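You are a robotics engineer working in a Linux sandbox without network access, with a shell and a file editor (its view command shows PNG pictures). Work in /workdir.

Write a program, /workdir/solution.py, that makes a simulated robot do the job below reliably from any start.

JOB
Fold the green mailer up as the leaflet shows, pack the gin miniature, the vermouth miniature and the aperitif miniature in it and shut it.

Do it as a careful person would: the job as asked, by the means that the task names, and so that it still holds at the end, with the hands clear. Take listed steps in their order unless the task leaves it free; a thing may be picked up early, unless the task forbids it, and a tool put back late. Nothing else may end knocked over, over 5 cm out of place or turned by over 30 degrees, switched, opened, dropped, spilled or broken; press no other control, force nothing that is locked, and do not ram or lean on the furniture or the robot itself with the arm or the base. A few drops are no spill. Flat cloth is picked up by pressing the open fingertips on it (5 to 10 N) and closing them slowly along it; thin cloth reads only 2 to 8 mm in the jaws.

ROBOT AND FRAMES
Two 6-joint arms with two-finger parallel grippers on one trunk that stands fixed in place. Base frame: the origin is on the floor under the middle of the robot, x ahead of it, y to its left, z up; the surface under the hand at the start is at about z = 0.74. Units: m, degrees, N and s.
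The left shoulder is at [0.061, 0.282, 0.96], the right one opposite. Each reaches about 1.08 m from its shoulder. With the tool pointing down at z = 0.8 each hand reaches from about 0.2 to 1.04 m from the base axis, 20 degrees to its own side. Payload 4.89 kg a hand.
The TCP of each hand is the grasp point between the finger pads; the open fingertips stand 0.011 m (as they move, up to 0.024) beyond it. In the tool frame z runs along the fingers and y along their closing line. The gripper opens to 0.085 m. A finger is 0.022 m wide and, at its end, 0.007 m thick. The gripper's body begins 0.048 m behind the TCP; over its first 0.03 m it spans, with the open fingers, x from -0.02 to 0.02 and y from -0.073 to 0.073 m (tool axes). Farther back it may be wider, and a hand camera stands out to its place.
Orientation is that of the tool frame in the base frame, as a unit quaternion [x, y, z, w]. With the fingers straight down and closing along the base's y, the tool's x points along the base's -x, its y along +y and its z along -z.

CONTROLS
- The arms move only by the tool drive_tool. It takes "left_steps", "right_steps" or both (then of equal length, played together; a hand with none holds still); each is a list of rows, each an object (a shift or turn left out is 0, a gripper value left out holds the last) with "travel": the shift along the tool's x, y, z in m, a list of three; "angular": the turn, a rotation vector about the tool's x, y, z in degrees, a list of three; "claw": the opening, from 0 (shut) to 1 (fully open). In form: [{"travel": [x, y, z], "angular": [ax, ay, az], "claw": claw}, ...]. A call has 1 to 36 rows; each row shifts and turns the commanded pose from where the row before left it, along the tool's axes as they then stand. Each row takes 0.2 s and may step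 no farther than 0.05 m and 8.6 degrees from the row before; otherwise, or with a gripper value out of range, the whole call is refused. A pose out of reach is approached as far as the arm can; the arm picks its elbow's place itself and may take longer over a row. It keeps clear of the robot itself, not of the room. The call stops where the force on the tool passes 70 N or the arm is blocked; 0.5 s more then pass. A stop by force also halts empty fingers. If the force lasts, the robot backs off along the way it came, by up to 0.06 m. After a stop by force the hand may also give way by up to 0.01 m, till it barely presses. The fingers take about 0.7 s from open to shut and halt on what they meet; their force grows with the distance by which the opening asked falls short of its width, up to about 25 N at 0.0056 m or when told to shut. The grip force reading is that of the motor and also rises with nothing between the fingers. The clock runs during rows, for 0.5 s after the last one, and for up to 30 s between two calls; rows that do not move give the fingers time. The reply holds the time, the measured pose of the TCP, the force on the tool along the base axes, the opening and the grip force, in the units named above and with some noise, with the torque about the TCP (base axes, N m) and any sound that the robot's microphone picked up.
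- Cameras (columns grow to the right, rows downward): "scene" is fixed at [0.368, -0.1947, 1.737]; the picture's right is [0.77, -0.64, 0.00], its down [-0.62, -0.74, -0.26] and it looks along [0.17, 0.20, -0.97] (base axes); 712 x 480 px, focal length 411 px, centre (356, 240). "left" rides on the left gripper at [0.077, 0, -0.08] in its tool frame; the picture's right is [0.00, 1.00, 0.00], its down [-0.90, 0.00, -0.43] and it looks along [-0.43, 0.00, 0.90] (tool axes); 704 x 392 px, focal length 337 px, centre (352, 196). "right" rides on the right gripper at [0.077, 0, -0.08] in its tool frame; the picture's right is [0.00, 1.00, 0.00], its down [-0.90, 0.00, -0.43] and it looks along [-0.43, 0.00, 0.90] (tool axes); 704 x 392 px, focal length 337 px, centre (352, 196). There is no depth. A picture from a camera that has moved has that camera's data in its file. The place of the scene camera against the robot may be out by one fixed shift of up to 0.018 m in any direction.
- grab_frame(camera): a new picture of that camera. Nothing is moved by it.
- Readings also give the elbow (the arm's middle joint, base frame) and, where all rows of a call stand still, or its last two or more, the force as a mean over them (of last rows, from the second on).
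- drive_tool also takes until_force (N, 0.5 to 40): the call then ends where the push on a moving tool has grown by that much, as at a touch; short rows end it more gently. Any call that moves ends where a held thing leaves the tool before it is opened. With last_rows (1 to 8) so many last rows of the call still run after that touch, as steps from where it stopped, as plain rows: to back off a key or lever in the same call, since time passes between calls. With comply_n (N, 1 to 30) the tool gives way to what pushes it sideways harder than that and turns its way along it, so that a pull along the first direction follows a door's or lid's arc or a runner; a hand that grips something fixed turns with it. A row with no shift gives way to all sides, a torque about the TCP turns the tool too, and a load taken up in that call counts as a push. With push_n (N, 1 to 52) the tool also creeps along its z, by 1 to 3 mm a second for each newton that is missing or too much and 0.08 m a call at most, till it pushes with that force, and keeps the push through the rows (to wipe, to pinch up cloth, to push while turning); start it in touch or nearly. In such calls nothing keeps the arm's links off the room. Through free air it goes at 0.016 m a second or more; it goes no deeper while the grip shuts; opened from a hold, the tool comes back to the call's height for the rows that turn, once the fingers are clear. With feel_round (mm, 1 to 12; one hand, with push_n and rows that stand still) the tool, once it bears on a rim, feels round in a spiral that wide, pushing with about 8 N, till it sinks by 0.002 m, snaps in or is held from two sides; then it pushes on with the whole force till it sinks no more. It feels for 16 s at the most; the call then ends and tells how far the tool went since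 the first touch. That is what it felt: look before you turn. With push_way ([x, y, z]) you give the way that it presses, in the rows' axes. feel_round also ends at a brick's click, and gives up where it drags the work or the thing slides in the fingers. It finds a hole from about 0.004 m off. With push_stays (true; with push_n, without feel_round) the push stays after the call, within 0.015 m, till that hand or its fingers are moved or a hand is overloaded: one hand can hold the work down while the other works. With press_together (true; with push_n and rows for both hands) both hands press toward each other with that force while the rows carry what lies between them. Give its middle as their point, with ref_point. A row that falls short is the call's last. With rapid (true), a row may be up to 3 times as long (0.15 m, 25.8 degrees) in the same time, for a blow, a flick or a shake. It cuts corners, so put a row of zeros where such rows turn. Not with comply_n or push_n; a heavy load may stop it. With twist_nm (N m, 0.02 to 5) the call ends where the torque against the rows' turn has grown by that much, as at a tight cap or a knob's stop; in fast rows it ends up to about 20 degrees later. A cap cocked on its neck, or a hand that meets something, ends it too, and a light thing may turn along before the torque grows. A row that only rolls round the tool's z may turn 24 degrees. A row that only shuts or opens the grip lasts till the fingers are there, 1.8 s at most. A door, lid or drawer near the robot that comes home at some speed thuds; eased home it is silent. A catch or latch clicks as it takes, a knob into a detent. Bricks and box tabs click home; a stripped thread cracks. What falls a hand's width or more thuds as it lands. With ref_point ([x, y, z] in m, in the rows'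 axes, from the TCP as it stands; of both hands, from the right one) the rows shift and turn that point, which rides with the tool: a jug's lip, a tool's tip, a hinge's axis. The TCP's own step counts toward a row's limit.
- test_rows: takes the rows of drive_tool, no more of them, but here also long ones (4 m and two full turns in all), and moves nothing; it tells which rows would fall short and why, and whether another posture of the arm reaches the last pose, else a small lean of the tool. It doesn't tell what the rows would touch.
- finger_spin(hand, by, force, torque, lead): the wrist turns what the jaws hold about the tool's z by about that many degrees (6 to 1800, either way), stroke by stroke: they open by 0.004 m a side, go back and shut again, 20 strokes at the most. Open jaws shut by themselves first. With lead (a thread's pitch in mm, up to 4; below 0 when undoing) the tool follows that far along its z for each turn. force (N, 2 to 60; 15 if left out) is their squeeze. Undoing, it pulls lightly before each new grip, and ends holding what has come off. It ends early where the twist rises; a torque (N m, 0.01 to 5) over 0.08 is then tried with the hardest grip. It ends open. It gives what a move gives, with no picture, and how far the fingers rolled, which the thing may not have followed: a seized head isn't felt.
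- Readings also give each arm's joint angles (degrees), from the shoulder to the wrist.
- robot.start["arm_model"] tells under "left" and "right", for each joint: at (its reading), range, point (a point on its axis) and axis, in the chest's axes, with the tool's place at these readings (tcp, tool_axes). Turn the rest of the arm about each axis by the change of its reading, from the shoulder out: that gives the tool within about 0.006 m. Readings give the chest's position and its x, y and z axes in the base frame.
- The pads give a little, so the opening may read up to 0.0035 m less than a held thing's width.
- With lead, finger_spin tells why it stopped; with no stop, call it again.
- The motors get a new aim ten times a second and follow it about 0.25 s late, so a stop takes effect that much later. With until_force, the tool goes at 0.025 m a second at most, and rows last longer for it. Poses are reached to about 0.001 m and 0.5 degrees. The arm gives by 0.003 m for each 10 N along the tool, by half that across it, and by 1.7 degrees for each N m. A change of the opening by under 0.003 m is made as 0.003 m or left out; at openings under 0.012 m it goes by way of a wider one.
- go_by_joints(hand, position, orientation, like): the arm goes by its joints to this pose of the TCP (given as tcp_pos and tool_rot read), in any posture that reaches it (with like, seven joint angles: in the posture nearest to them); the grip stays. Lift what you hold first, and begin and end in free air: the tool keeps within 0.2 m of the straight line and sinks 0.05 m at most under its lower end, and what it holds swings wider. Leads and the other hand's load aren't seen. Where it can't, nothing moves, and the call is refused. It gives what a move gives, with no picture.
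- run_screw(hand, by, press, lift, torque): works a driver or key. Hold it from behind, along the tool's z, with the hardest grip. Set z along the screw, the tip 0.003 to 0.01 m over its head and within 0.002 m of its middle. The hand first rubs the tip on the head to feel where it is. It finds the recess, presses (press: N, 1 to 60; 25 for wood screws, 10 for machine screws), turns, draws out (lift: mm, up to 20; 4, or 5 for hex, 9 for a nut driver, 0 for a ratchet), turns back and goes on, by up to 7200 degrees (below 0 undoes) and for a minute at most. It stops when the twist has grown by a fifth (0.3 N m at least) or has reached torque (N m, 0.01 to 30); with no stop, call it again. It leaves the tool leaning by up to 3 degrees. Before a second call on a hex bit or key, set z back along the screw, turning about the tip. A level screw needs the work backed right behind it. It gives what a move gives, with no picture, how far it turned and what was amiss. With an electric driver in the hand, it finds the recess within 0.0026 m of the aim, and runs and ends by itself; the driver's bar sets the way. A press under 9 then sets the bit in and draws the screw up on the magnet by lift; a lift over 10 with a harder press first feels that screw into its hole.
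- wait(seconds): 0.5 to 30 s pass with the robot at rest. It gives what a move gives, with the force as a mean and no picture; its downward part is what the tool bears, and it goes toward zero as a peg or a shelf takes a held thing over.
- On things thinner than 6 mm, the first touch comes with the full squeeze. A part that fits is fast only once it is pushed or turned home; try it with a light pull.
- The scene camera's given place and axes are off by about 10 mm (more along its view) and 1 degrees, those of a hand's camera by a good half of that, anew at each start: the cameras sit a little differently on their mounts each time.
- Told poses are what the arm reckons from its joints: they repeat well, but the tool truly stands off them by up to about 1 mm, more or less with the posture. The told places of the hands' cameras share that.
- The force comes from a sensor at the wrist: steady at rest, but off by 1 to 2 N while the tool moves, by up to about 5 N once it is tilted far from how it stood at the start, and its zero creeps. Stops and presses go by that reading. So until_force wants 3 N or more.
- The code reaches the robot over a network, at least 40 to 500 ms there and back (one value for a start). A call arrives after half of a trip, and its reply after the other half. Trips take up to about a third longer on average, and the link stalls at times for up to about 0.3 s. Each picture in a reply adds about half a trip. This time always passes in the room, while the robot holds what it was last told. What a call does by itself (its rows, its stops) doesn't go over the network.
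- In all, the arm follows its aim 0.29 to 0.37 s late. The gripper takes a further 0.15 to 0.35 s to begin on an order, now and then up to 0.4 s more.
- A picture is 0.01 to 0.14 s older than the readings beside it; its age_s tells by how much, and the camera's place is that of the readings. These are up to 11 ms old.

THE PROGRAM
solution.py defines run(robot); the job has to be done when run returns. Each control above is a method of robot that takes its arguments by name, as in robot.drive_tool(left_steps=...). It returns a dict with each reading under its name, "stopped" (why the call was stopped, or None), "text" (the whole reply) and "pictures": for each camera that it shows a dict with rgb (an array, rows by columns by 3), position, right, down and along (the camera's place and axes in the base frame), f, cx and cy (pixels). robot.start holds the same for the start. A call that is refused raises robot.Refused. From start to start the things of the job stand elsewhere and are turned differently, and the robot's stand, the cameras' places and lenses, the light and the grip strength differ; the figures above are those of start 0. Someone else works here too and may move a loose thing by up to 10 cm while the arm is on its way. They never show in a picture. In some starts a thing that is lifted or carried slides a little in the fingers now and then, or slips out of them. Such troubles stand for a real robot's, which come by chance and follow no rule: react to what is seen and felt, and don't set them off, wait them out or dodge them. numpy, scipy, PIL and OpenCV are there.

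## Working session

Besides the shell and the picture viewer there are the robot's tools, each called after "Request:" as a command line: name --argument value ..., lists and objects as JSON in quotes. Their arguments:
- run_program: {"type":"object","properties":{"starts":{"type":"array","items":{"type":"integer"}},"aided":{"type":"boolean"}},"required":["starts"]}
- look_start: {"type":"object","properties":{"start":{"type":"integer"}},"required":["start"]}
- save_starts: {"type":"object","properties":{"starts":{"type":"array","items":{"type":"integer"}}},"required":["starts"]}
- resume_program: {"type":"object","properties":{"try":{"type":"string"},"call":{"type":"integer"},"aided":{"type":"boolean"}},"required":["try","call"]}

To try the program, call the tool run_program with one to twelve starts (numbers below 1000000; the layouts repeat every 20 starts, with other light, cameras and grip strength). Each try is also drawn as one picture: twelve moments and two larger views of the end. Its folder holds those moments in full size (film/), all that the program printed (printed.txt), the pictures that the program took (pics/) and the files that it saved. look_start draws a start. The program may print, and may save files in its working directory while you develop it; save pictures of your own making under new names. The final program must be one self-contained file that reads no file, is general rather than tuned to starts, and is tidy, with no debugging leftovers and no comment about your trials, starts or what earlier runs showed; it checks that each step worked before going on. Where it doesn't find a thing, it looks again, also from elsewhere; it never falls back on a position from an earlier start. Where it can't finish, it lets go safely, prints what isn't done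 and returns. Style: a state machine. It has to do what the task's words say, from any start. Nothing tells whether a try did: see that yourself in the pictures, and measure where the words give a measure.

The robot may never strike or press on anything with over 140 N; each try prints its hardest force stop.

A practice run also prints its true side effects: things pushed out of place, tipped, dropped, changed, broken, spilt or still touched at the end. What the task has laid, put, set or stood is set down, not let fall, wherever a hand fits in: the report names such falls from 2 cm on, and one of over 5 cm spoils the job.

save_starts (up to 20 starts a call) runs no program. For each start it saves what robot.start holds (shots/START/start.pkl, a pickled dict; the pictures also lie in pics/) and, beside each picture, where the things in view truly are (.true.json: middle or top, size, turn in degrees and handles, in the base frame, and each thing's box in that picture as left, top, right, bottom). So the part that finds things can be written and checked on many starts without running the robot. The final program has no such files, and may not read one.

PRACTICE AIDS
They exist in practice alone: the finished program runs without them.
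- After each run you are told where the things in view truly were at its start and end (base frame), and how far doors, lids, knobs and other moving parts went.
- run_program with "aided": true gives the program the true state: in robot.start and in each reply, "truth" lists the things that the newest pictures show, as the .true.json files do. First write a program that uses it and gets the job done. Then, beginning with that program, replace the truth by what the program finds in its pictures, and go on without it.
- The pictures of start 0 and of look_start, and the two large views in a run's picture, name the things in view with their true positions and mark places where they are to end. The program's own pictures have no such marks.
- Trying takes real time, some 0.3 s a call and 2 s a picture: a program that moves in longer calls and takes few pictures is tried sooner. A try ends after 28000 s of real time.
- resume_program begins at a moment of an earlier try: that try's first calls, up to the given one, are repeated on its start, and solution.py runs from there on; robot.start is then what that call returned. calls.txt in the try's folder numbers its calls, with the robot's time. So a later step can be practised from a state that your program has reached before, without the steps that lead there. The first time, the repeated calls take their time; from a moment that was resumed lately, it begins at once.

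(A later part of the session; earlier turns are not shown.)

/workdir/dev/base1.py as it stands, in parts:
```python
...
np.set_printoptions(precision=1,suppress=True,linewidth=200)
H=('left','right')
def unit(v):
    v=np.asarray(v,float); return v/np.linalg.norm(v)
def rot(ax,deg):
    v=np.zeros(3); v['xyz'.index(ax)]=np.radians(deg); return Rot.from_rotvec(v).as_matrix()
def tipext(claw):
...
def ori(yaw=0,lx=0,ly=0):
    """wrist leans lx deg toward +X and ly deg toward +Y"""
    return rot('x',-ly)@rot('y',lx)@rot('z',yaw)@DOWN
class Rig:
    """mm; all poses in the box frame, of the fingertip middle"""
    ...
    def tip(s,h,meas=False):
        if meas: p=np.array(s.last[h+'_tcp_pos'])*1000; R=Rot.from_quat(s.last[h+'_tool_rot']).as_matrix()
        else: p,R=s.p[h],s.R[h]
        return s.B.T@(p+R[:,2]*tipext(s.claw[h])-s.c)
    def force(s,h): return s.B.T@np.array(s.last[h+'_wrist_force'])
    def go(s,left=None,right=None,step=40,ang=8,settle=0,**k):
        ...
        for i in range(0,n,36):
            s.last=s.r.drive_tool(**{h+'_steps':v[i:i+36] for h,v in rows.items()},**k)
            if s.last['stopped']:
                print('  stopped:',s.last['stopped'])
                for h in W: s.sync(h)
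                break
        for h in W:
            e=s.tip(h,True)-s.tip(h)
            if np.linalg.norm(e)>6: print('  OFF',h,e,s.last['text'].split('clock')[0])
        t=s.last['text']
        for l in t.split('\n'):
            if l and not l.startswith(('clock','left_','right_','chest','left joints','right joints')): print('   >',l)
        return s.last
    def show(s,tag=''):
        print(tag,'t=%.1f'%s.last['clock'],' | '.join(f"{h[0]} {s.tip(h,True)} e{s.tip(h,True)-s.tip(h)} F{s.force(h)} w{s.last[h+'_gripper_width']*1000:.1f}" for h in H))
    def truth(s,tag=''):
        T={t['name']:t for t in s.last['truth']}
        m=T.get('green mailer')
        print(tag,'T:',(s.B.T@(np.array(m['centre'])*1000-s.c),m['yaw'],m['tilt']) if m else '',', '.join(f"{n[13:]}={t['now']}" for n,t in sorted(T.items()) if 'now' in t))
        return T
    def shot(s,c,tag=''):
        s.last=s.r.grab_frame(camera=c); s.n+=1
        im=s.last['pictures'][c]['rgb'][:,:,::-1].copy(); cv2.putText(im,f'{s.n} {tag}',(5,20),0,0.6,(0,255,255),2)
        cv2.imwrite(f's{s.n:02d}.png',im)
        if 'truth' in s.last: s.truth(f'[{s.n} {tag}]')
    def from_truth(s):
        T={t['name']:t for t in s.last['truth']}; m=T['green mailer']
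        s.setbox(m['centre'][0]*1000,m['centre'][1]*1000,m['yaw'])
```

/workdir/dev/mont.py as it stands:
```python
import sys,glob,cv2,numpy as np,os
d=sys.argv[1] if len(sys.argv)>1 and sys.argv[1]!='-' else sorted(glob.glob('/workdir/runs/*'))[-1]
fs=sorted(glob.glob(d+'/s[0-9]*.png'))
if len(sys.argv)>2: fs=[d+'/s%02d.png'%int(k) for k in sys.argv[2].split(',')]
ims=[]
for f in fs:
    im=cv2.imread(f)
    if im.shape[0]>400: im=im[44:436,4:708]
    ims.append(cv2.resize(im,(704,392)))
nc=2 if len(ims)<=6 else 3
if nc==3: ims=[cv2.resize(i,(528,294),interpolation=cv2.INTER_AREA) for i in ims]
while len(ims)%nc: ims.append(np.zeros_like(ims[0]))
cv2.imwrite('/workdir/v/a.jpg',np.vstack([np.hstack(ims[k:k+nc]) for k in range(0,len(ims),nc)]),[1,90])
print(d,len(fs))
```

```bash
cd /workdir; grep -v "T:" runs/003_start9/printed.txt | cut -c1-170 | head -24; python3 dev/mont.py; sed -i 's/", ".join(f"{n\[13:\]}=/XX/' dev/base1.py
```

```text
 t=3.1 l [-58.8  30.4  16.1] e[1.2 0.4 1.1] F[0.2 0.8 0.1] w0.0 | r [  55.3 -145.3    9.8] e[ 0.3 -0.3 -0.2] F[ 0.3 -0.2  0.2] w0.0
L8 t=4.4 l [-59.4  30.4   8.1] e[0.6 0.4 0.1] F[ 0.5  0.8 -0.1] w0.0 | r [  55.2 -145.4    9.6] e[ 0.2 -0.4 -0.4] F[0.5 0.1 0.1] w0.0
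L6 t=5.7 l [-59.3  30.6   6.1] e[0.7 0.6 0.1] F[0.3 1.  0.1] w0.0 | r [  55.2 -145.4    9.5] e[ 0.2 -0.4 -0.5] F[0.3 0.5 0.3] w0.0
L5 t=7.0 l [-59.3  30.6   5.2] e[0.7 0.6 0.2] F[0.3 1.  0.3] w0.0 | r [  55.2 -145.4    9.5] e[ 0.2 -0.4 -0.5] F[0.3 0.5 0.1] w0.0
L4 t=8.3 l [-59.5  30.5   4.4] e[0.5 0.5 0.4] F[0.8 1.2 0.8] w0.0 | r [  55.2 -145.4    9.6] e[ 0.2 -0.4 -0.4] F[0.  0.2 0.2] w0.0
L3 t=9.7 l [-59.5  30.5   4.1] e[0.5 0.5 1.1] F[0.9 0.9 3.1] w0.0 | r [  55.2 -145.4    9.6] e[ 0.2 -0.4 -0.4] F[0.3 0.  0.1] w0.0
L2 t=11.0 l [-59.4  30.8   3.8] e[0.6 0.8 1.8] F[0.7 0.1 5.4] w0.0 | r [  55.2 -145.5    9.6] e[ 0.2 -0.5 -0.4] F[0.4 0.2 0.2] w0.0
R3.0 t=12.3 l [-59.4  30.8   3.8] e[0.6 0.8 1.8] F[0.7 0.2 5.2] w0.0 | r [  55.2 -145.5    3.1] e[ 0.2 -0.5  0.1] F[ 0.5  0.2 -0.1] w0.0
R2.0 t=13.6 l [-59.4  30.8   3.8] e[0.6 0.8 1.8] F[0.8 0.2 5.2] w0.0 | r [  55.1 -145.4    2.1] e[ 0.1 -0.4  0.1] F[0.5 0.2 0.3] w0.0
R1.0 t=14.9 l [-59.5  30.9   3.8] e[0.5 0.9 1.8] F[0.9 0.1 5.5] w0.0 | r [  55.5 -144.4    1.3] e[0.5 0.6 0.3] F[0.5 0.  0.5] w0.0
R0.0 t=16.2 l [-59.5  30.9   3.8] e[0.5 0.9 1.8] F[0.8 0.3 5.2] w0.0 | r [  55.3 -144.6   -0. ] e[ 0.3  0.4 -0. ] F[ 0.4 -0.1  0.3] w0.0
R-1.0 t=17.5 l [-59.5  30.9   3.8] e[0.5 0.9 1.8] F[1.  0.2 5.3] w0.0 | r [  55.3 -144.6   -0.2] e[0.3 0.4 0.8] F[0.6 0.2 2.7] w0.0
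 t=18.8 l [-59.5  30.9   3.8] e[0.5 0.9 1.8] F[0.7 0.2 5.3] w0.0 | r [  55.3 -144.7   -0.2] e[ 0.3  0.3 -0.7] F[ 0.2 -0.3  0.5] w0.0
Ry-138.0 t=20.2 l [-59.5  30.9   3.8] e[0.5 0.9 1.8] F[0.8 0.2 5.1] w0.0 | r [  55.3 -137.9    0.2] e[ 0.3  0.1 -0.3] F[ 0.5 -0.9 -0.1] w0.0
Ry-137.0 t=21.6 l [-59.5  30.9   3.8] e[0.5 0.9 1.8] F[0.7 0.7 5.2] w0.0 | r [  55.1 -137.     0.1] e[ 0.1 -0.  -0.4] F[ 0.1 -0.5 -0.2] w0.0
Ry-136.0 t=22.9 l [-59.5  30.9   3.8] e[0.5 0.9 1.8] F[0.7 0.4 5.3] w0.0 | r [  55.1 -136.2    0.2] e[ 0.1 -0.2 -0.3] F[ 0.3 -0.6  0.2] w0.0
Ry-135.0 t=24.2 l [-59.5  31.    3.8] e[0.5 1.  1.8] F[0.8 0.5 5.1] w0.0 | r [  55.2 -135.5    0.3] e[ 0.2 -0.5 -0.2] F[ 0.4 -2.   0. ] w0.0
Ry-134.0 t=25.5 l [-59.7  31.2   3.8] e[0.3 1.2 1.8] F[0.6 1.4 5. ] w0.0 | r [  55.5 -134.4    0.3] e[ 0.5 -0.4 -0.2] F[ 0.9 -1.9 -0.1] w0.0
Ry-133.0 t=26.8 l [-59.6  31.4   3.8] e[0.4 1.4 1.8] F[0.5 2.1 5.1] w0.0 | r [  55.7 -133.3    0.7] e[ 0.7 -0.3  0.2] F[ 0.7 -2.6 -0.1] w0.0
a5 t=28.5 l [-59.5  31.4   3.9] e[0.5 1.4 1.9] F[0.7 1.9 4.9] w0.0 | r [  55.9 -132.2    5.6] e[ 0.9  0.5 -0.4] F[ 0.9 -0.4 -0.4] w0.0
a10 t=29.8 l [-59.6  31.3   3.9] e[0.4 1.3 1.9] F[0.7 1.9 5. ] w0.0 | r [  55.7 -132.4   10.9] e[ 0.7 -0.3 -0.6] F[ 0.5  0.1 -0.2] w0.0
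a20 t=31.3 l [-59.6  31.3   3.9] e[0.4 1.3 1.9] F[0.5 1.9 4.9] w0.0 | r [  55.8 -129.1   21.5] e[ 0.8  0.1 -0.6] F[ 0.5 -0.4 -0.4] w0.0
a30 t=32.9 l [-59.6  31.3   3.9] e[0.4 1.3 1.9] F[0.5 1.9 4.9] w0.0 | r [  55.2 -124.6   31.9] e[ 0.2 -0.  -0.1] F[ 0.6 -0.2 -0.3] w0.0
a45 t=34.6 l [-59.6  31.3   3.9] e[0.4 1.3 1.9] F[0.3 1.9 5.1] w0.0 | r [  55.4 -115.    44.6] e[ 0.4 -0.4 -0.5] F[ 0.5 -0.2 -0.6] w0.0
/workdir/runs/003_start9 4
```

View /workdir/v/a.jpg

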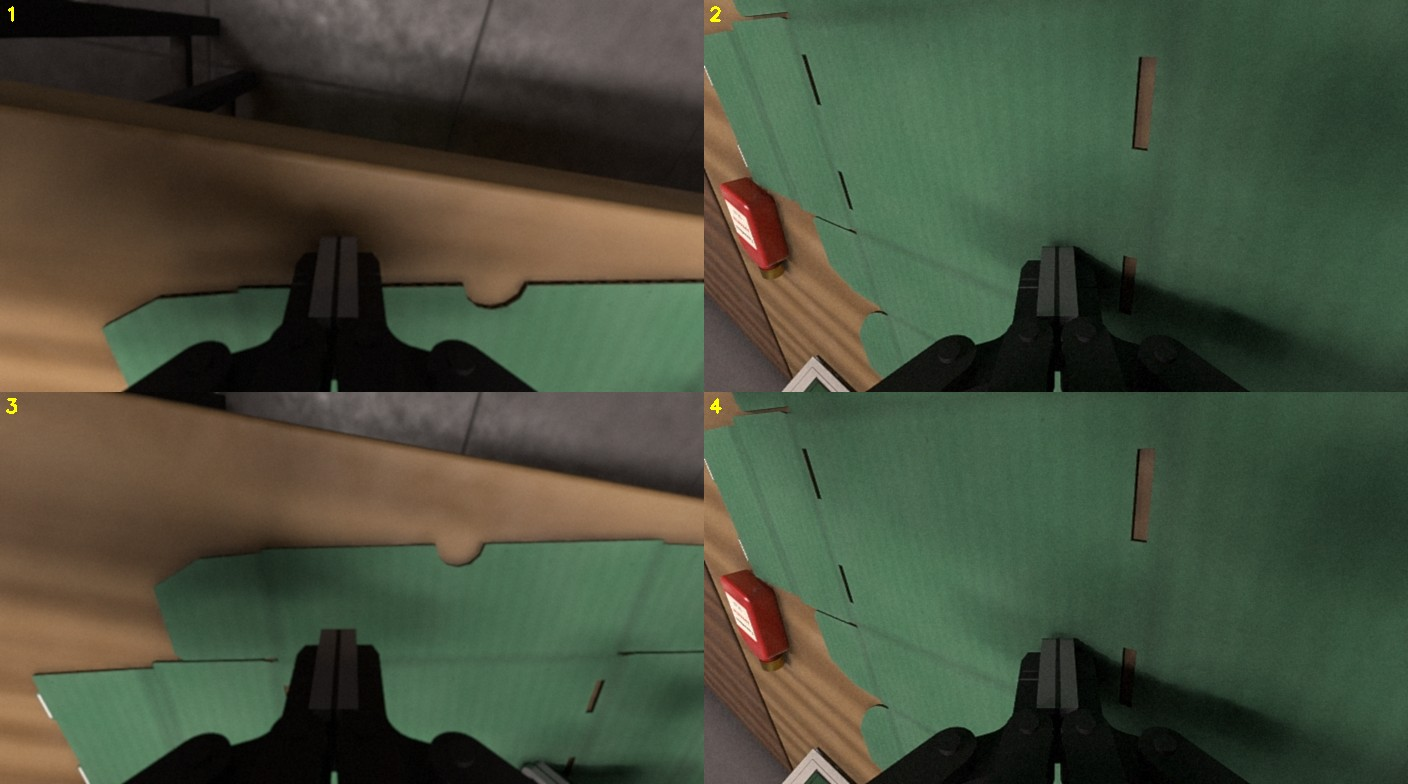

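```bash
cd /workdir; python3 - <<'EOF'
s=open('dev/base1.py').read()
s=s.replace("""', '.join(f"{n[13:]}={t['now']}" for n,t in sorted(T.items()) if 'now' in t))""","""' '.join(f"{''.join(w[0] for w in n[13:].split()).upper()}={t['now']:.0f}" for n,t in sorted(T.items()) if 'now' in t and abs(t['now'])>0.5))""")
open('dev/base1.py','w').write(s)
EOF
cat dev/base1.py > solution.py; cat >> solution.py <<'EOF'
def run(robot):
    G=Rig(robot); G.from_truth()
    OL=ori(0,-30,20); OR=ori(0,0,0); X=25
    G.go(left=[([X,45,100],OL,0),([X,45,15],OL)],right=[([X,-135,100],OR,0),([X,-145,10],OR)]); G.show()
    G.go(left=[([X,45,1],OL)],right=[([X,-145,0],OR)],settle=2,step=5); G.show()
    G.shot('right')
    for y in (-136,-135,-134,-133,-132):
        G.go(right=[([X,y,0.3],OR)],settle=2); G.show('Ry%.1f'%y)
        if G.force('right')[1]<-5: break
    r0=-y-11-59
    for a in (3,6,10,20,30,45,60):
        G.go(right=[([X,-59-11-r0*np.cos(np.radians(a)),0.3+r0*np.sin(np.radians(a))*(1 if a<50 else 0.8)],OR)],settle=2,step=8); G.show('a%d'%a); G.truth()
    G.shot('right'); G.shot('left')
    for y in (-90,-80,-70,-60,-50,-40):
        G.go(right=[([X,y,44],OR)],settle=3,step=10); G.show('y%d'%y); G.truth()
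        G.go(right=[([X,-135,44],OR)],settle=2,step=15); G.truth('   back')
    robot.wait(seconds=20); G.shot('right')
    G.go(left=[([X,45,100],OL)],right=[([X,-135,100],OR)])
EOF
```

```text
(no output)
```

Request:
run_program --starts '[9]' --aided true

```text
start 9: the program ran to its end; ended at 74 s after 32 calls; force stops 0; side effects: none; picture: runs/004_start9/film.png
truly, at the start (base frame, m): green mailer middle [0.551, 0.015, 0.741], turned -80.0 degrees; gin miniature middle [0.777, 0.257, 0.75], turned 93.0 degrees; green mailer inside top [0.555, 0.016, 0.743], turned -80.0 degrees; vermouth miniature middle [0.693, 0.346, 0.75], turned -60.0 degrees; aperitif miniature middle [0.698, -0.203, 0.75], turned -96.0 degrees; green mailer right inner wall middle [0.584, -0.179, 0.741], turned to 0.0 degrees (shut 90.0, open 0.0); green mailer right wall top middle [0.578, -0.144, 0.741], turned to 0.0 degrees (shut 90.0, open 0.0); green mailer right back ear middle [0.659, -0.084, 0.741], turned to 0.0 degrees (shut 90.0, open 0.0); green mailer right outer wall middle [0.572, -0.109, 0.741], turned to -0.0 degrees (shut 90.0, open 0.0); green mailer right lid wing middle [0.748, -0.059, 0.741], turned to 0.0 degrees (shut 90.0, open 0.0); green mailer left inner wall middle [0.517, 0.21, 0.741], turned to 0.0 degrees (shut 90.0, open 0.0); green mailer right front ear middle [0.482, -0.115, 0.741], turned to -0.0 degrees (shut 90.0, open 0.0); green mailer left wall top middle [0.523, 0.175, 0.741], turned to 0.0 degrees (shut 90.0, open 0.0); green mailer left back ear middle [0.62, 0.145, 0.741], turned to 0.0 degrees (shut 90.0, open 0.0); green mailer left outer wall middle [0.529, 0.139, 0.741], turned to -0.0 degrees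 (shut 90.0, open 0.0); green mailer back wall middle [0.641, 0.031, 0.741], turned to -0.0 degrees (shut 90.0, open 0.0)
truly, at the end (base frame, m): green mailer middle [0.559, 0.017, 0.741], turned -81.0 degrees; green mailer inside top [0.563, 0.018, 0.743], turned -81.0 degrees; aperitif miniature middle [0.701, -0.203, 0.75], turned -96.0 degrees; green mailer back wall middle [0.649, 0.032, 0.741], turned to 0.0 degrees (shut 90.0, open 0.0); green mailer front wall middle [0.469, 0.002, 0.743], turned to 2.7 degrees (shut 90.0, open 0.0); green mailer right front ear middle [0.489, -0.112, 0.743], turned to -0.1 degrees (shut 90.0, open 0.0); green mailer right back ear middle [0.667, -0.083, 0.742], turned to 0.1 degrees (shut 90.0, open 0.0); green mailer right outer wall middle [0.579, -0.107, 0.742], turned to 0.1 degrees (shut 90.0, open 0.0); green mailer left back ear middle [0.629, 0.146, 0.742], turned to 0.0 degrees (shut 90.0, open 0.0); green mailer lid middle [0.738, 0.047, 0.742], turned to 0.0 degrees (shut 90.0, open 0.0); green mailer left outer wall middle [0.538, 0.141, 0.742], turned to 0.0 degrees (shut 90.0, open 0.0); green mailer left front ear middle [0.451, 0.117, 0.743], turned to -0.1 degrees (shut 90.0, open 0.0); green mailer right wall top middle [0.585, -0.143, 0.742], turned to -0.0 degrees (shut 90.0, open 0.0); green mailer right lid wing middle [0.756, -0.058, 0.742], turned to 0.0 degrees (shut 90.0, open 0.0); green mailer left wall top middle [0.532, 0.177, 0.742], turned to -0.0 degrees (shut 90.0, open 0.0); green mailer left lid wing middle [0.721, 0.152, 0.742], turned to 0.0 degrees (shut 90.0, open 0.0)
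truly, parts that move: green mailer right inner wall turns from 90 (shut) to 0 (open) degrees: 0 at the start, 0 to 0 on the way, 0 at the end; green mailer right wall top turns from 90 (shut) to 0 (open) degrees: 0 at the start, 0 to 0 on the way, -0 at the end; green mailer right back ear turns from 90 (shut) to 0 (open) degrees: 0 at the start, 0 to 0.1 on the way, 0.1 at the end; green mailer right outer wall turns from 90 (shut) to 0 (open) degrees: -0 at the start, -0 to 1.3 on the way, 0.1 at the end; green mailer right lid wing turns from 90 (shut) to 0 (open) degrees: 0 at the start, 0 to 0 on the way, 0 at the end; green mailer left inner wall turns from 90 (shut) to 0 (open) degrees: 0 at the start, 0 to 0 on the way, 0 at the end; green mailer right front ear turns from 90 (shut) to 0 (open) degrees: -0 at the start, -0.1 to -0 on the way, -0.1 at the end; green mailer left wall top turns from 90 (shut) to 0 (open) degrees: 0 at the start, 0 to 0 on the way, -0 at the end
  6.1] e[0.5 2.8 5.1] F[ 0.7  3.6 11.7] w0.0 | r [  26.  -133.2    9.9] e[ 1.  -2.1 -1.2] F[ 1.7 -5.3 -1. ] w0.0
 T: (array([0.3, 2. , 4. ]), -80.0, 2) BW=2 FW=2
a20 t=17.4 l [25.8 48.1  6.3] e[0.8 3.1 5.3] F[ 0.8  4.7 11.6] w0.0 | r [  25.7 -131.5   20.6] e[ 0.7 -3.2 -0.9] F[ 0.3 -9.1 -0.6] w0.0
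 T: (array([0.5, 3. , 7. ]), -80.0, 5) BW=5 FW=3
a30 t=18.9 l [25.5 49.5  6.6] e[0.5 4.5 5.6] F[ 1.1  8.5 10.4] w0.0 | r [  25.3 -128.    30.2] e[ 0.3 -4.3 -1.1] F[  0.1 -12.4   0.4] w0.0
 T: (array([-0.1,  5.1,  9. ]), -80.0, 7) BW=7 FW=6 LOW=1 ROW=1
a45 t=20.7 l [25.6 50.   7. ] e[0.6 5.  6. ] F[ 0.8  9.4 11.4] w0.0 | r [  25.4 -119.1   43.4] e[ 0.4 -5.2 -0.8] F[  0.1 -15.6   1.7] w0.0
 T: (array([-0.2, 10.2, 10. ]), -80.0, 8) BW=8 FW=16 LOW=1 ROW=1
a60 t=22.2 l [25.4 48.5  6.2] e[0.4 3.5 5.2] F[ 0.1  5.4 11.4] w0.0 | r [  25.7 -101.1   43.3] e[ 0.7 -0.1  0. ] F[ 0.1 -0.3 -0.1] w0.0
 T: (array([-0.4,  9.2,  1. ]), -80.0, 0) FW=3
[2 ] T: (array([-0.4,  9.2,  1. ]), -80.0, 0) FW=3
[3 ] T: (array([-0.4,  9.2,  1. ]), -80.0, 0) FW=3
y-90 t=24.3 l [25.5 48.4  6.2] e[0.5 3.4 5.2] F[ 0.2  5.  11.4] w0.0 | r [ 25.9 -90.5  43.7] e[ 0.9 -0.5 -0.3] F[ 0.4 -0.5 -0.6] w0.0
 T: (array([-0.4,  9.2,  1. ]), -80.0, 0) FW=3
   back T: (array([-0.4,  9.2,  1. ]), -81.0, 0) FW=3
y-80 t=28.6 l [25.5 48.2  6.2] e[0.5 3.2 5.2] F[-0.   4.6 11.5] w0.0 | r [ 25.8 -79.5  44. ] e[ 0.8  0.5 -0. ] F[ 0.5 -0.7 -0.2] w0.0
 T: (array([-0.4,  9.2,  1. ]), -81.0, 0) FW=3
   back T: (array([-0.4,  9.2,  1. ]), -81.0, 0) FW=3
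y-70 t=33.2 l [25.5 48.1  6.2] e[0.5 3.1 5.2] F[ 0.1  4.2 11.6] w0.0 | r [ 25.7 -69.8  43.7] e[ 0.7  0.2 -0.3] F[ 0.3 -0.6 -0.3] w0.0
 T: (array([-0.4,  9.2,  1. ]), -81.0, 0) FW=3
   back T: (array([-0.4,  9.2,  1. ]), -81.0, 0) FW=3
y-60 t=38.2 l [25.5 47.8  6.2] e[0.5 2.8 5.2] F[ 0.2  3.7 11.7] w0.0 | r [ 25.2 -60.1  44.3] e[ 0.2 -0.1  0.3] F[ 0.5 -0.6 -0.7] w0.0
 T: (array([-0.4,  9.2,  1. ]), -81.0, 0) FW=3
   back T: (array([-0.4,  9.2,  1. ]), -81.0, 0) FW=3
y-50 t=43.5 l [25.6 47.6  6.2] e[0.6 2.6 5.2] F[ 0.2  3.8 11.6] w0.0 | r [ 25.3 -49.9  43.7] e[ 0.3  0.1 -0.3] F[ 0.5 -0.5  0.2] w0.0
 T: (array([-0.4,  9.2,  1. ]), -81.0, 0) FW=3
   back T: (array([-0.6,  8.2,  1. ]), -81.0, 0) FW=3
y-40 t=49.1 l [25.6 47.6  6.2] e[0.6 2.6 5.2] F[-0.   3.5 11.9] w0.0 | r [ 25.6 -40.7  44.3] e[ 0.6 -0.7  0.3] F[ 0.2 -0.5 -0.2] w0.0
 T: (array([-0.6,  8.2,  1. ]), -81.0, 0) FW=3
   back T: (array([-0.6,  8.2,  1. ]), -81.0, 0) FW=3
[4 ] T: (array([-0.6,  8.2,  1. ]), -81.0, 0) FW=3
```

```bash
cd /workdir; cut -c1-170 $(ls -d runs/*|tail -1)/printed.txt | head -30; python3 dev/mont.py
```

```text
 t=3.3 l [25.8 45.  15.5] e[0.8 0.  0.5] F[0.5 1.1 0.9] w0.0 | r [  25.5 -145.     9.5] e[ 0.5 -0.  -0.5] F[0.3 0.2 0.1] w0.0
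 t=5.2 l [25.6 45.3  6.2] e[0.6 0.3 5.2] F[-1.  -2.5 13.4] w0.0 | r [  25.5 -144.8   -0.2] e[ 0.5  0.2 -0.2] F[ 0.4  0.  -0.2] w0.0
[1 ] T: (array([0., 0., 1.]), -80.0, 0) 
Ry-136.0 t=6.7 l [25.6 45.4  6.2] e[0.6 0.4 5.2] F[-0.9 -2.  13.5] w0.0 | r [  25.7 -136.4    0.3] e[ 0.7 -0.4 -0. ] F[ 0.3 -0.2 -0.1] w0.0
Ry-135.0 t=8.0 l [25.7 45.5  6.2] e[0.7 0.5 5.2] F[-0.6 -1.7 13.2] w0.0 | r [  25.6 -135.4    0.5] e[ 0.6 -0.4  0.2] F[ 0.9 -2.9  0. ] w0.0
Ry-134.0 t=9.3 l [25.7 45.8  6.2] e[0.7 0.8 5.2] F[-0.4 -1.1 13.3] w0.0 | r [  25.6 -135.2    0.6] e[ 0.6 -1.2  0.3] F[ 0.5 -3.2 -0.1] w0.0
Ry-133.0 t=10.7 l [25.7 46.5  6.1] e[0.7 1.5 5.1] F[ 0.2  0.5 12.4] w0.0 | r [  25.5 -134.6    0.6] e[ 0.5 -1.6  0.3] F[ 0.  -5.   0.6] w0.0
Ry-132.0 t=12.0 l [25.7 46.7  6.1] e[0.7 1.7 5.1] F[ 0.6  1.2 11.9] w0.0 | r [  25.6 -134.3    0.6] e[ 0.6 -2.3  0.3] F[ 0.4 -6.   1. ] w0.0
a3 t=13.3 l [25.7 46.9  6.1] e[0.7 1.9 5.1] F[ 0.5  1.5 12. ] w0.0 | r [  25.7 -133.9    3.2] e[ 0.7 -2.  -0.4] F[ 0.4 -5.1 -0.8] w0.0
 T: (array([0.2, 1. , 2. ]), -80.0, 1) BW=1 FW=1
a6 t=14.6 l [25.6 47.4  6.2] e[0.6 2.4 5.2] F[ 0.7  2.7 11.7] w0.0 | r [  25.9 -133.7    5.5] e[ 0.9 -2.1 -1.3] F[ 0.3 -6.5 -0.9] w0.0
 T: (array([0.3, 2. , 3. ]), -80.0, 1) BW=1 FW=1
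a10 t=15.9 l [25.5 47.8  6.1] e[0.5 2.8 5.1] F[ 0.7  3.6 11.7] w0.0 | r [  26.  -133.2    9.9] e[ 1.  -2.1 -1.2] F[ 1.7 -5.3 -1. ] w0.0
 T: (array([0.3, 2. , 4. ]), -80.0, 2) BW=2 FW=2
a20 t=17.4 l [25.8 48.1  6.3] e[0.8 3.1 5.3] F[ 0.8  4.7 11.6] w0.0 | r [  25.7 -131.5   20.6] e[ 0.7 -3.2 -0.9] F[ 0.3 -9.1 -0.6] w0.0
 T: (array([0.5, 3. , 7. ]), -80.0, 5) BW=5 FW=3
a30 t=18.9 l [25.5 49.5  6.6] e[0.5 4.5 5.6] F[ 1.1  8.5 10.4] w0.0 | r [  25.3 -128.    30.2] e[ 0.3 -4.3 -1.1] F[  0.1 -12.4   0.4] w0.0
 T: (array([-0.1,  5.1,  9. ]), -80.0, 7) BW=7 FW=6 LOW=1 ROW=1
a45 t=20.7 l [25.6 50.   7. ] e[0.6 5.  6. ] F[ 0.8  9.4 11.4] w0.0 | r [  25.4 -119.1   43.4] e[ 0.4 -5.2 -0.8] F[  0.1 -15.6   1.7] w0.0
 T: (array([-0.2, 10.2, 10. ]), -80.0, 8) BW=8 FW=16 LOW=1 ROW=1
a60 t=22.2 l [25.4 48.5  6.2] e[0.4 3.5 5.2] F[ 0.1  5.4 11.4] w0.0 | r [  25.7 -101.1   43.3] e[ 0.7 -0.1  0. ] F[ 0.1 -0.3 -0.1] w0.0
 T: (array([-0.4,  9.2,  1. ]), -80.0, 0) FW=3
[2 ] T: (array([-0.4,  9.2,  1. ]), -80.0, 0) FW=3
[3 ] T: (array([-0.4,  9.2,  1. ]), -80.0, 0) FW=3
y-90 t=24.3 l [25.5 48.4  6.2] e[0.5 3.4 5.2] F[ 0.2  5.  11.4] w0.0 | r [ 25.9 -90.5  43.7] e[ 0.9 -0.5 -0.3] F[ 0.4 -0.5 -0.6] w0.0
 T: (array([-0.4,  9.2,  1. ]), -80.0, 0) FW=3
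   back T: (array([-0.4,  9.2,  1. ]), -81.0, 0) FW=3
y-80 t=28.6 l [25.5 48.2  6.2] e[0.5 3.2 5.2] F[-0.   4.6 11.5] w0.0 | r [ 25.8 -79.5  44. ] e[ 0.8  0.5 -0. ] F[ 0.5 -0.7 -0.2] w0.0
 T: (array([-0.4,  9.2,  1. ]), -81.0, 0) FW=3
   back T: (array([-0.4,  9.2,  1. ]), -81.0, 0) FW=3
/workdir/runs/004_start9 4
```

```bash
cd /workdir; python3 - <<'EOF'
s=open('dev/base1.py').read()
s=s.replace("H=('left','right')\n","H=('left','right')\n_log=open('log.txt','w')\n_print=print\ndef print(*a): _print(*a,file=_log,flush=True)\n",1)
s=s.replace("""print(tag,'T:',(s.B.T@(np.array(m['centre'])*1000-s.c),m['yaw'],m['tilt']) if m else '',""","""print(tag,'T:',f"{s.B.T@(np.array(m['centre'])*1000-s.c)} {m['yaw']:.0f} {m['tilt']}" if m else '',""")
s=s.replace("""f"{h[0]} {s.tip(h,True)} e{s.tip(h,True)-s.tip(h)} F{s.force(h)} w{s.last[h+'_gripper_width']*1000:.1f}" for h in H))""","""f"{h[0]} {f3(s.tip(h,True))} e {f3(s.tip(h,True)-s.tip(h))} F {f3(s.force(h))} w{s.last[h+'_gripper_width']*1000:.0f}" for h in (hs or H)))""").replace("def show(s,tag=''):","def show(s,tag='',*hs):")
s=s.replace("def unit(v):","def f3(v): return ','.join('%.1f'%x for x in v)\ndef unit(v):",1)
open('dev/base1.py','w').write(s)
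EOF
cat > dev/L <<'EOF'
#!/bin/bash
cut -c1-200 $(ls -d /workdir/runs/*|tail -1)/log.txt
EOF
chmod +x dev/L
cat dev/base1.py > solution.py; cat >> solution.py <<'EOF'
def run(robot):
    G=Rig(robot); G.from_truth()
    OL=ori(90,-25,0); OR=ori(0,10,0); X=45
    G.go(left=[([-40,5,100],OL,1),([-40,5,15],OL)],right=[([X,-135,100],OR,0),([X,-145,10],OR)])
    G.go(left=[([-40,5,1],OL)],right=[([X,-145,1],OR)],settle=2,step=5); G.show()
    G.shot('right')
    for y in (-136,-135,-134,-133,-132):
        G.go(right=[([X,y,1.3],OR)],settle=2); G.show('Ry%.1f'%y,'right')
        if G.force('right')[1]<-4: break
    r0=-y-11-59
    for a in (10,20,30,45,60):
        G.go(right=[([X,-59-11-r0*np.cos(np.radians(a)),1.3+r0*np.sin(np.radians(a))*(1 if a<50 else 0.8)],OR)],settle=2,step=8); G.show('a%d'%a,'right'); G.truth()
    G.shot('right'); G.shot('left')
    OL=ori(0,-30,20)
    G.go(left=[([-40,5,20],None),([-10,35,20],OL,0),([-10,35,3],OL)],step=10)
    for y in (-90,-80,-70,-60,-50,-40):
        G.go(right=[([X,y,44],OR)],settle=3,step=10); G.show('y%d'%y,'right'); G.truth()
        G.go(right=[([X,-135,44],OR)],settle=2,step=15); G.truth('   back')
    robot.wait(seconds=20); G.shot('right')
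    G.go(left=[([-10,45,100],OL)],right=[([X,-135,100],OR)])
EOF
```

```text
(no output)
```

Request:
run_program --starts '[9]' --aided true

```text
start 9: the program ran to its end; ended at 74 s after 30 calls; force stops 0; side effects: none; picture: runs/005_start9/film.png
truly, at the start (base frame, m): green mailer middle [0.551, 0.015, 0.741], turned -80.0 degrees; gin miniature middle [0.777, 0.257, 0.75], turned 93.0 degrees; green mailer inside top [0.555, 0.016, 0.743], turned -80.0 degrees; vermouth miniature middle [0.693, 0.346, 0.75], turned -60.0 degrees; aperitif miniature middle [0.698, -0.203, 0.75], turned -96.0 degrees; green mailer right inner wall middle [0.584, -0.179, 0.741], turned to 0.0 degrees (shut 90.0, open 0.0); green mailer right wall top middle [0.578, -0.144, 0.741], turned to 0.0 degrees (shut 90.0, open 0.0); green mailer right back ear middle [0.659, -0.084, 0.741], turned to 0.0 degrees (shut 90.0, open 0.0); green mailer right outer wall middle [0.572, -0.109, 0.741], turned to -0.0 degrees (shut 90.0, open 0.0); green mailer right lid wing middle [0.748, -0.059, 0.741], turned to 0.0 degrees (shut 90.0, open 0.0); green mailer left inner wall middle [0.517, 0.21, 0.741], turned to 0.0 degrees (shut 90.0, open 0.0); green mailer right front ear middle [0.482, -0.115, 0.741], turned to -0.0 degrees (shut 90.0, open 0.0); green mailer left wall top middle [0.523, 0.175, 0.741], turned to 0.0 degrees (shut 90.0, open 0.0); green mailer left back ear middle [0.62, 0.145, 0.741], turned to 0.0 degrees (shut 90.0, open 0.0); green mailer left outer wall middle [0.529, 0.139, 0.741], turned to -0.0 degrees (shut 90.0, open 0.0); green mailer back wall middle [0.641, 0.031, 0.741], turned to -0.0 degrees (shut 90.0, open 0.0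)
truly, at the end (base frame, m): green mailer middle [0.552, 0.015, 0.741], turned -80.0 degrees; green mailer inside top [0.556, 0.016, 0.743], turned -80.0 degrees; vermouth miniature middle [0.693, 0.346, 0.75], turned -60.0 degrees; aperitif miniature middle [0.698, -0.203, 0.75], turned -96.0 degrees; green mailer back wall middle [0.643, 0.032, 0.742], turned to 0.0 degrees (shut 90.0, open 0.0); green mailer front wall middle [0.463, -0.001, 0.742], turned to 0.9 degrees (shut 90.0, open 0.0); green mailer right front ear middle [0.484, -0.115, 0.742], turned to -0.0 degrees (shut 90.0, open 0.0); green mailer left back ear middle [0.62, 0.146, 0.742], turned to 0.0 degrees (shut 90.0, open 0.0); green mailer left outer wall middle [0.53, 0.139, 0.742], turned to 0.0 degrees (shut 90.0, open 0.0); green mailer lid middle [0.731, 0.048, 0.742], turned to -0.0 degrees (shut 90.0, open 0.0); green mailer right back ear middle [0.662, -0.083, 0.742], turned to 0.0 degrees (shut 90.0, open 0.0); green mailer left wall top middle [0.524, 0.175, 0.742], turned to -0.0 degrees (shut 90.0, open 0.0); green mailer right outer wall middle [0.575, -0.109, 0.742], turned to 0.0 degrees (shut 90.0, open 0.0); green mailer left front ear middle [0.443, 0.114, 0.742], turned to 0.0 degrees (shut 90.0, open 0.0); green mailer right wall top middle [0.581, -0.144, 0.742], turned to -0.0 degrees (shut 90.0, open 0.0); green mailer left inner wall middle [0.517, 0.209, 0.742], turned to -0.0 degrees (shut 90.0, open 0.0)
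truly, parts that move: green mailer right inner wall turns from 90 (shut) to 0 (open) degrees: 0 at the start, 0 to 0 on the way, 0 at the end; green mailer right wall top turns from 90 (shut) to 0 (open) degrees: 0 at the start, 0 to 0 on the way, -0 at the end; green mailer right back ear turns from 90 (shut) to 0 (open) degrees: 0 at the start, 0 to 0 on the way, 0 at the end; green mailer right outer wall turns from 90 (shut) to 0 (open) degrees: -0 at the start, -0 to -0 on the way, 0 at the end; green mailer right lid wing turns from 90 (shut) to 0 (open) degrees: 0 at the start, 0 to 0 on the way, 0 at the end; green mailer left inner wall turns from 90 (shut) to 0 (open) degrees: 0 at the start, 0 to 0 on the way, -0 at the end; green mailer right front ear turns from 90 (shut) to 0 (open) degrees: -0 at the start, -0 to -0 on the way, -0 at the end; green mailer left wall top turns from 90 (shut) to 0 (open) degrees: 0 at the start, 0 to 0 on the way, -0 at the end
```

```bash
cd /workdir; dev/L; python3 dev/mont.py
```

```text
 t=5.8 l -39.7,5.4,6.3 e 0.3,0.4,5.3 F -0.1,-2.2,12.4 w86 | r 45.4,-145.4,1.1 e 0.4,-0.4,0.1 F 0.9,0.0,0.3 w0
[1 ] T: [0. 0. 1.] -80 0 
Ry-136.0 t=7.3 r 45.5,-136.3,1.6 e 0.5,-0.3,0.3 F 0.5,-0.6,0.0 w0
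Ry-135.0 t=8.6 r 45.5,-135.7,1.6 e 0.5,-0.7,0.3 F 0.8,-1.5,0.0 w0
Ry-134.0 t=9.9 r 45.5,-135.4,1.6 e 0.5,-1.4,0.3 F 1.2,-3.2,0.1 w0
Ry-133.0 t=11.3 r 45.6,-134.2,1.6 e 0.6,-1.2,0.3 F 0.8,-4.2,-0.1 w0
a10 t=12.8 r 45.5,-132.0,12.3 e 0.5,0.0,0.0 F 0.2,-0.0,-0.4 w0
 T: [0.2 1.  1. ] -80 0 FW=1
a20 t=14.3 r 45.6,-129.5,23.1 e 0.6,-0.3,0.2 F 0.8,-0.3,-0.3 w0
 T: [0.2 1.  1. ] -80 0 FW=1
a30 t=15.8 r 45.6,-125.4,32.9 e 0.6,-0.9,0.1 F 0.8,-0.6,0.0 w0
 T: [0.2 1.  1. ] -80 0 FW=1
a45 t=17.5 r 44.9,-115.5,46.0 e -0.1,-0.9,0.1 F 0.9,-0.7,-0.4 w0
 T: [0.2 1.  1. ] -80 0 FW=1
a60 t=19.1 r 45.2,-102.3,45.3 e 0.2,-0.8,0.3 F 0.6,-0.7,0.2 w0
 T: [0.2 1.  1. ] -80 0 FW=1
[2 ] T: [0.2 1.  1. ] -80 0 FW=1
[3 ] T: [0.2 1.  1. ] -80 0 FW=1
y-90 t=24.9 r 45.0,-90.6,44.2 e 0.0,-0.6,0.2 F 0.3,-0.8,0.0 w0
 T: [0.2 1.  1. ] -80 0 FW=1
   back T: [0.2 1.  1. ] -80 0 FW=1
y-80 t=29.1 r 45.1,-80.5,43.8 e 0.1,-0.5,-0.2 F 0.6,-0.9,0.0 w0
 T: [0.2 1.  1. ] -80 0 FW=1
   back T: [0.2 1.  1. ] -80 0 FW=1
y-70 t=33.7 r 45.3,-70.1,44.2 e 0.3,-0.1,0.2 F 0.9,-1.1,0.1 w0
 T: [0.2 1.  1. ] -80 0 FW=1
   back T: [0.2 1.  1. ] -80 0 FW=1
y-60 t=38.8 r 45.4,-60.1,44.2 e 0.4,-0.1,0.2 F 0.7,-0.5,0.2 w0
 T: [0.2 1.  1. ] -80 0 FW=1
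   back T: [0.2 1.  1. ] -80 0 FW=1
y-50 t=44.0 r 45.4,-50.6,43.9 e 0.4,-0.6,-0.1 F 0.8,-0.3,0.0 w0
 T: [0.2 1.  1. ] -80 0 FW=1
   back T: [0.2 1.  1. ] -80 0 FW=1
y-40 t=49.7 r 45.3,-40.4,44.3 e 0.3,-0.4,0.3 F 0.3,-1.0,-0.5 w0
 T: [0.2 1.  1. ] -80 0 FW=1
   back T: [0.2 1.  1. ] -80 0 FW=1
[4 ] T: [0.2 1.  1. ] -80 0 FW=1
/workdir/runs/005_start9 4
```

```bash
cd /workdir; cat dev/base1.py > solution.py; cat >> solution.py <<'EOF'
def run(robot):
    G=Rig(robot); G.from_truth()
    OL=ori(90,-25,0); OR=ori(0,0,0); X=35
    G.go(left=[([-40,5,100],OL,1),([-40,5,15],OL)],right=[([X,-135,100],OR,0),([X,-145,10],OR)])
    G.go(left=[([-40,5,-1],OL)],right=[([X,-145,0],OR)],settle=2,step=5); G.show()
    G.shot('right')
    for y in (-136,-134,-133,-132,-131,-130):
        G.go(right=[([X,y,0.3],OR)],settle=2); G.show('Ry%.1f'%y,'right')
        if G.force('right')[1]<-7: break
    r0=-y-11-59
    for a in (2,4,6,8,10,14,20,30,45,60):
        G.go(right=[([X,-59-11-r0*np.cos(np.radians(a)),0.3+r0*np.sin(np.radians(a))*(1 if a<50 else 0.8)],OR)],settle=3,step=3); G.show('a%d'%a,'right'); T=G.truth()
    if T['green mailer front wall']['now']<20: return
    G.shot('right'); G.shot('left')
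    OL=ori(0,-30,20)
    G.go(left=[([-40,5,20],None),([-10,35,20],OL,0),([-10,35,3],OL)],step=10)
    for y in (-90,-80,-70,-60,-50,-40):
        G.go(right=[([X,y,44],OR)],settle=3,step=10); G.show('y%d'%y,'right'); G.truth()
        G.go(right=[([X,-135,44],OR)],settle=2,step=15); G.truth('   back')
    robot.wait(seconds=20); G.shot('right')
    G.go(left=[([-10,45,100],OL)],right=[([X,-135,100],OR)])
EOF
```

```text
(no output)
```

Request:
run_program --starts '[9]' --aided true

```text
start 9: the program ran to its end; ended at 31 s after 18 calls; force stops 0; side effects: kit box is still touched; picture: runs/006_start9/film.png
truly, at the start (base frame, m): green mailer middle [0.551, 0.015, 0.741], turned -80.0 degrees; gin miniature middle [0.777, 0.257, 0.75], turned 93.0 degrees; green mailer inside top [0.555, 0.016, 0.743], turned -80.0 degrees; vermouth miniature middle [0.693, 0.346, 0.75], turned -60.0 degrees; aperitif miniature middle [0.698, -0.203, 0.75], turned -96.0 degrees; green mailer right inner wall middle [0.584, -0.179, 0.741], turned to 0.0 degrees (shut 90.0, open 0.0); green mailer right wall top middle [0.578, -0.144, 0.741], turned to 0.0 degrees (shut 90.0, open 0.0); green mailer right back ear middle [0.659, -0.084, 0.741], turned to 0.0 degrees (shut 90.0, open 0.0); green mailer right outer wall middle [0.572, -0.109, 0.741], turned to -0.0 degrees (shut 90.0, open 0.0); green mailer right lid wing middle [0.748, -0.059, 0.741], turned to 0.0 degrees (shut 90.0, open 0.0); green mailer left inner wall middle [0.517, 0.21, 0.741], turned to 0.0 degrees (shut 90.0, open 0.0); green mailer right front ear middle [0.482, -0.115, 0.741], turned to -0.0 degrees (shut 90.0, open 0.0); green mailer left wall top middle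 [0.523, 0.175, 0.741], turned to 0.0 degrees (shut 90.0, open 0.0); green mailer left back ear middle [0.62, 0.145, 0.741], turned to 0.0 degrees (shut 90.0, open 0.0); green mailer left outer wall middle [0.529, 0.139, 0.741], turned to -0.0 degrees (shut 90.0, open 0.0); green mailer back wall middle [0.641, 0.031, 0.741], turned to -0.0 degrees (shut 90.0, open 0.0)
truly, at the end (base frame, m): green mailer middle [0.553, 0.016, 0.741], turned -80.0 degrees; gin miniature middle [0.777, 0.257, 0.75], turned 93.0 degrees; green mailer inside top [0.557, 0.017, 0.743], turned -80.0 degrees; vermouth miniature middle [0.693, 0.346, 0.75], turned -60.0 degrees; aperitif miniature middle [0.698, -0.203, 0.75], turned -96.0 degrees; green mailer front wall middle [0.463, 0.0, 0.742], turned to 0.7 degrees (shut 90.0, open 0.0); green mailer left outer wall middle [0.531, 0.14, 0.741], turned to 0.0 degrees (shut 90.0, open 0.0); green mailer back wall middle [0.643, 0.032, 0.741], turned to 0.0 degrees (shut 90.0, open 0.0); green mailer right front ear middle [0.485, -0.115, 0.742], turned to -0.0 degrees (shut 90.0, open 0.0); green mailer left back ear middle [0.621, 0.146, 0.742], turned to 0.0 degrees (shut 90.0, open 0.0); green mailer left wall top middle [0.524, 0.175, 0.742], turned to -0.0 degrees (shut 90.0, open 0.0); green mailer left front ear middle [0.444, 0.114, 0.742], turned to 0.0 degrees (shut 90.0, open 0.0); green mailer right outer wall middle [0.576, -0.108, 0.741], turned to 0.0 degrees (shut 90.0, open 0.0); green mailer left inner wall middle [0.518, 0.21, 0.742], turned to -0.0 degrees (shut 90.0, open 0.0); green mailer right wall top middle [0.582, -0.143, 0.742], turned to -0.0 degrees (shut 90.0, open 0.0); green mailer right back ear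 middle [0.663, -0.082, 0.742], turned to -0.0 degrees (shut 90.0, open 0.0)
truly, parts that move: green mailer right inner wall turns from 90 (shut) to 0 (open) degrees: 0 at the start, 0 to 0 on the way, 0 at the end; green mailer right wall top turns from 90 (shut) to 0 (open) degrees: 0 at the start, 0 to 0 on the way, -0 at the end; green mailer right back ear turns from 90 (shut) to 0 (open) degrees: 0 at the start, 0 to 0 on the way, -0 at the end; green mailer right outer wall turns from 90 (shut) to 0 (open) degrees: -0 at the start, -0 to -0 on the way, 0 at the end; green mailer right lid wing turns from 90 (shut) to 0 (open) degrees: 0 at the start, 0 to 0 on the way, 0 at the end; green mailer left inner wall turns from 90 (shut) to 0 (open) degrees: 0 at the start, 0 to 0 on the way, -0 at the end; green mailer right front ear turns from 90 (shut) to 0 (open) degrees: -0 at the start, -0 to -0 on the way, -0 at the end; green mailer left wall top turns from 90 (shut) to 0 (open) degrees: 0 at the start, 0 to 0 on the way, -0 at the end
```

```bash
cd /workdir; dev/L; python3 dev/mont.py
```

```text
  OFF left [0.4 0.7 7.1] 
 t=5.8 l -39.6,5.7,6.1 e 0.4,0.7,7.1 F -0.6,-2.6,16.3 w86 | r 35.7,-145.2,0.6 e 0.7,-0.2,0.6 F 0.5,0.0,0.1 w0
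[1 ] T: [0. 0. 1.] -80 0 
Ry-136.0 t=7.3 r 35.9,-136.7,1.1 e 0.9,-0.7,0.8 F 0.6,-0.7,-0.2 w0
Ry-134.0 t=8.6 r 36.0,-135.2,0.5 e 1.0,-1.2,0.2 F 0.8,-4.5,-0.3 w0
Ry-133.0 t=9.9 r 36.1,-134.8,0.4 e 1.1,-1.8,0.1 F 0.8,-4.8,0.2 w0
Ry-132.0 t=11.3 r 36.3,-133.9,0.4 e 1.3,-1.9,0.1 F 1.4,-6.9,0.7 w0
Ry-131.0 t=12.6 r 35.7,-133.2,0.2 e 0.7,-2.2,-0.1 F 2.4,-7.0,0.0 w0
a2 t=14.1 r 36.0,-133.0,2.2 e 1.0,-2.0,-0.2 F 1.5,-6.5,-1.0 w0
 T: [-0.6  2.1  1. ] -80 0 FW=1
a4 t=15.6 r 35.8,-133.1,4.2 e 0.8,-2.2,-0.4 F 1.4,-5.1,-1.1 w0
 T: [-0.6  2.1  1. ] -80 0 FW=4
a6 t=17.1 r 36.0,-132.8,5.6 e 1.0,-2.1,-1.1 F 0.7,-4.6,-1.8 w0
 T: [-0.6  2.1  1. ] -80 0 FW=5
a8 t=18.6 r 35.9,-130.8,9.0 e 0.9,-0.4,0.2 F 0.6,-0.2,-0.4 w0
 T: [-0.6  2.1  1. ] -80 0 FW=1
a10 t=20.2 r 35.9,-130.0,11.0 e 0.9,0.1,0.1 F -0.1,-0.2,-0.5 w0
 T: [-0.6  2.1  1. ] -80 0 FW=1
a14 t=22.0 r 35.7,-129.5,15.3 e 0.7,-0.3,0.2 F 0.5,-0.2,-0.4 w0
 T: [-0.6  2.1  1. ] -80 0 FW=1
a20 t=23.9 r 35.7,-128.0,21.0 e 0.7,-0.7,-0.2 F 0.1,-0.0,-0.5 w0
 T: [-0.6  2.1  1. ] -80 0 FW=1
a30 t=26.0 r 35.6,-123.3,31.2 e 0.6,-0.5,0.4 F 0.9,-0.4,-0.5 w0
 T: [-0.6  2.1  1. ] -80 0 FW=1
a45 t=28.5 r 35.6,-113.3,43.5 e 0.6,-0.1,0.0 F 0.2,-0.3,-0.6 w0
 T: [-0.6  2.1  1. ] -80 0 FW=1
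a60 t=30.8 r 35.9,-101.0,42.8 e 0.9,-0.5,0.2 F 0.3,-0.4,-0.2 w0
 T: [-0.6  2.1  1. ] -80 0 FW=1
/workdir/runs/006_start9 1
```

```bash
cd /workdir; sed -i 's/np.linalg.norm(e)>6/np.linalg.norm(e)>20/' dev/base1.py; cat dev/base1.py > solution.py; cat >> solution.py <<'EOF'
def run(robot):
    G=Rig(robot); G.from_truth()
    OL=ori(90,-25,0); OR=ori(0,0,0); X=25
    G.go(left=[([-20,5,100],OL,1),([-20,5,15],OL)],right=[([X,-135,100],OR,0),([X,-145,10],OR)])
    G.go(left=[([-20,5,-9],OL)],right=[([X,-145,0],OR)],settle=2,step=5); G.show()
    G.shot('right')
    for y in (-136,-132,-131,-130,-129,-128,-127,-126):
        G.go(right=[([X,y,0.],OR)],settle=2); G.show('Ry%.1f'%y,'right')
        if G.force('right')[1]<-13: break
    r0=-y-11-59
    for a in (2,4,6,8,10,14,20,30,45,60):
        G.go(right=[([X,-59-11-r0*np.cos(np.radians(a)),0.+r0*np.sin(np.radians(a))*(1 if a<50 else 0.8)],OR)],settle=3,step=3); G.show('a%d'%a,'right'); T=G.truth()
    if T['green mailer front wall']['now']<20: return
    G.shot('right'); G.shot('left')
    OL=ori(0,-30,20)
    G.go(left=[([-20,5,20],None),([-10,35,20],OL,0),([-10,35,3],OL)],step=10)
    for y in (-90,-80,-70,-60,-50,-40):
        G.go(right=[([X,y,44],OR)],settle=3,step=10); G.show('y%d'%y,'right'); G.truth()
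        G.go(right=[([X,-135,44],OR)],settle=2,step=15); G.truth('   back')
    robot.wait(seconds=20); G.shot('right')
    G.go(left=[([-10,45,100],OL)],right=[([X,-135,100],OR)])
EOF
```

```text
(no output)
```

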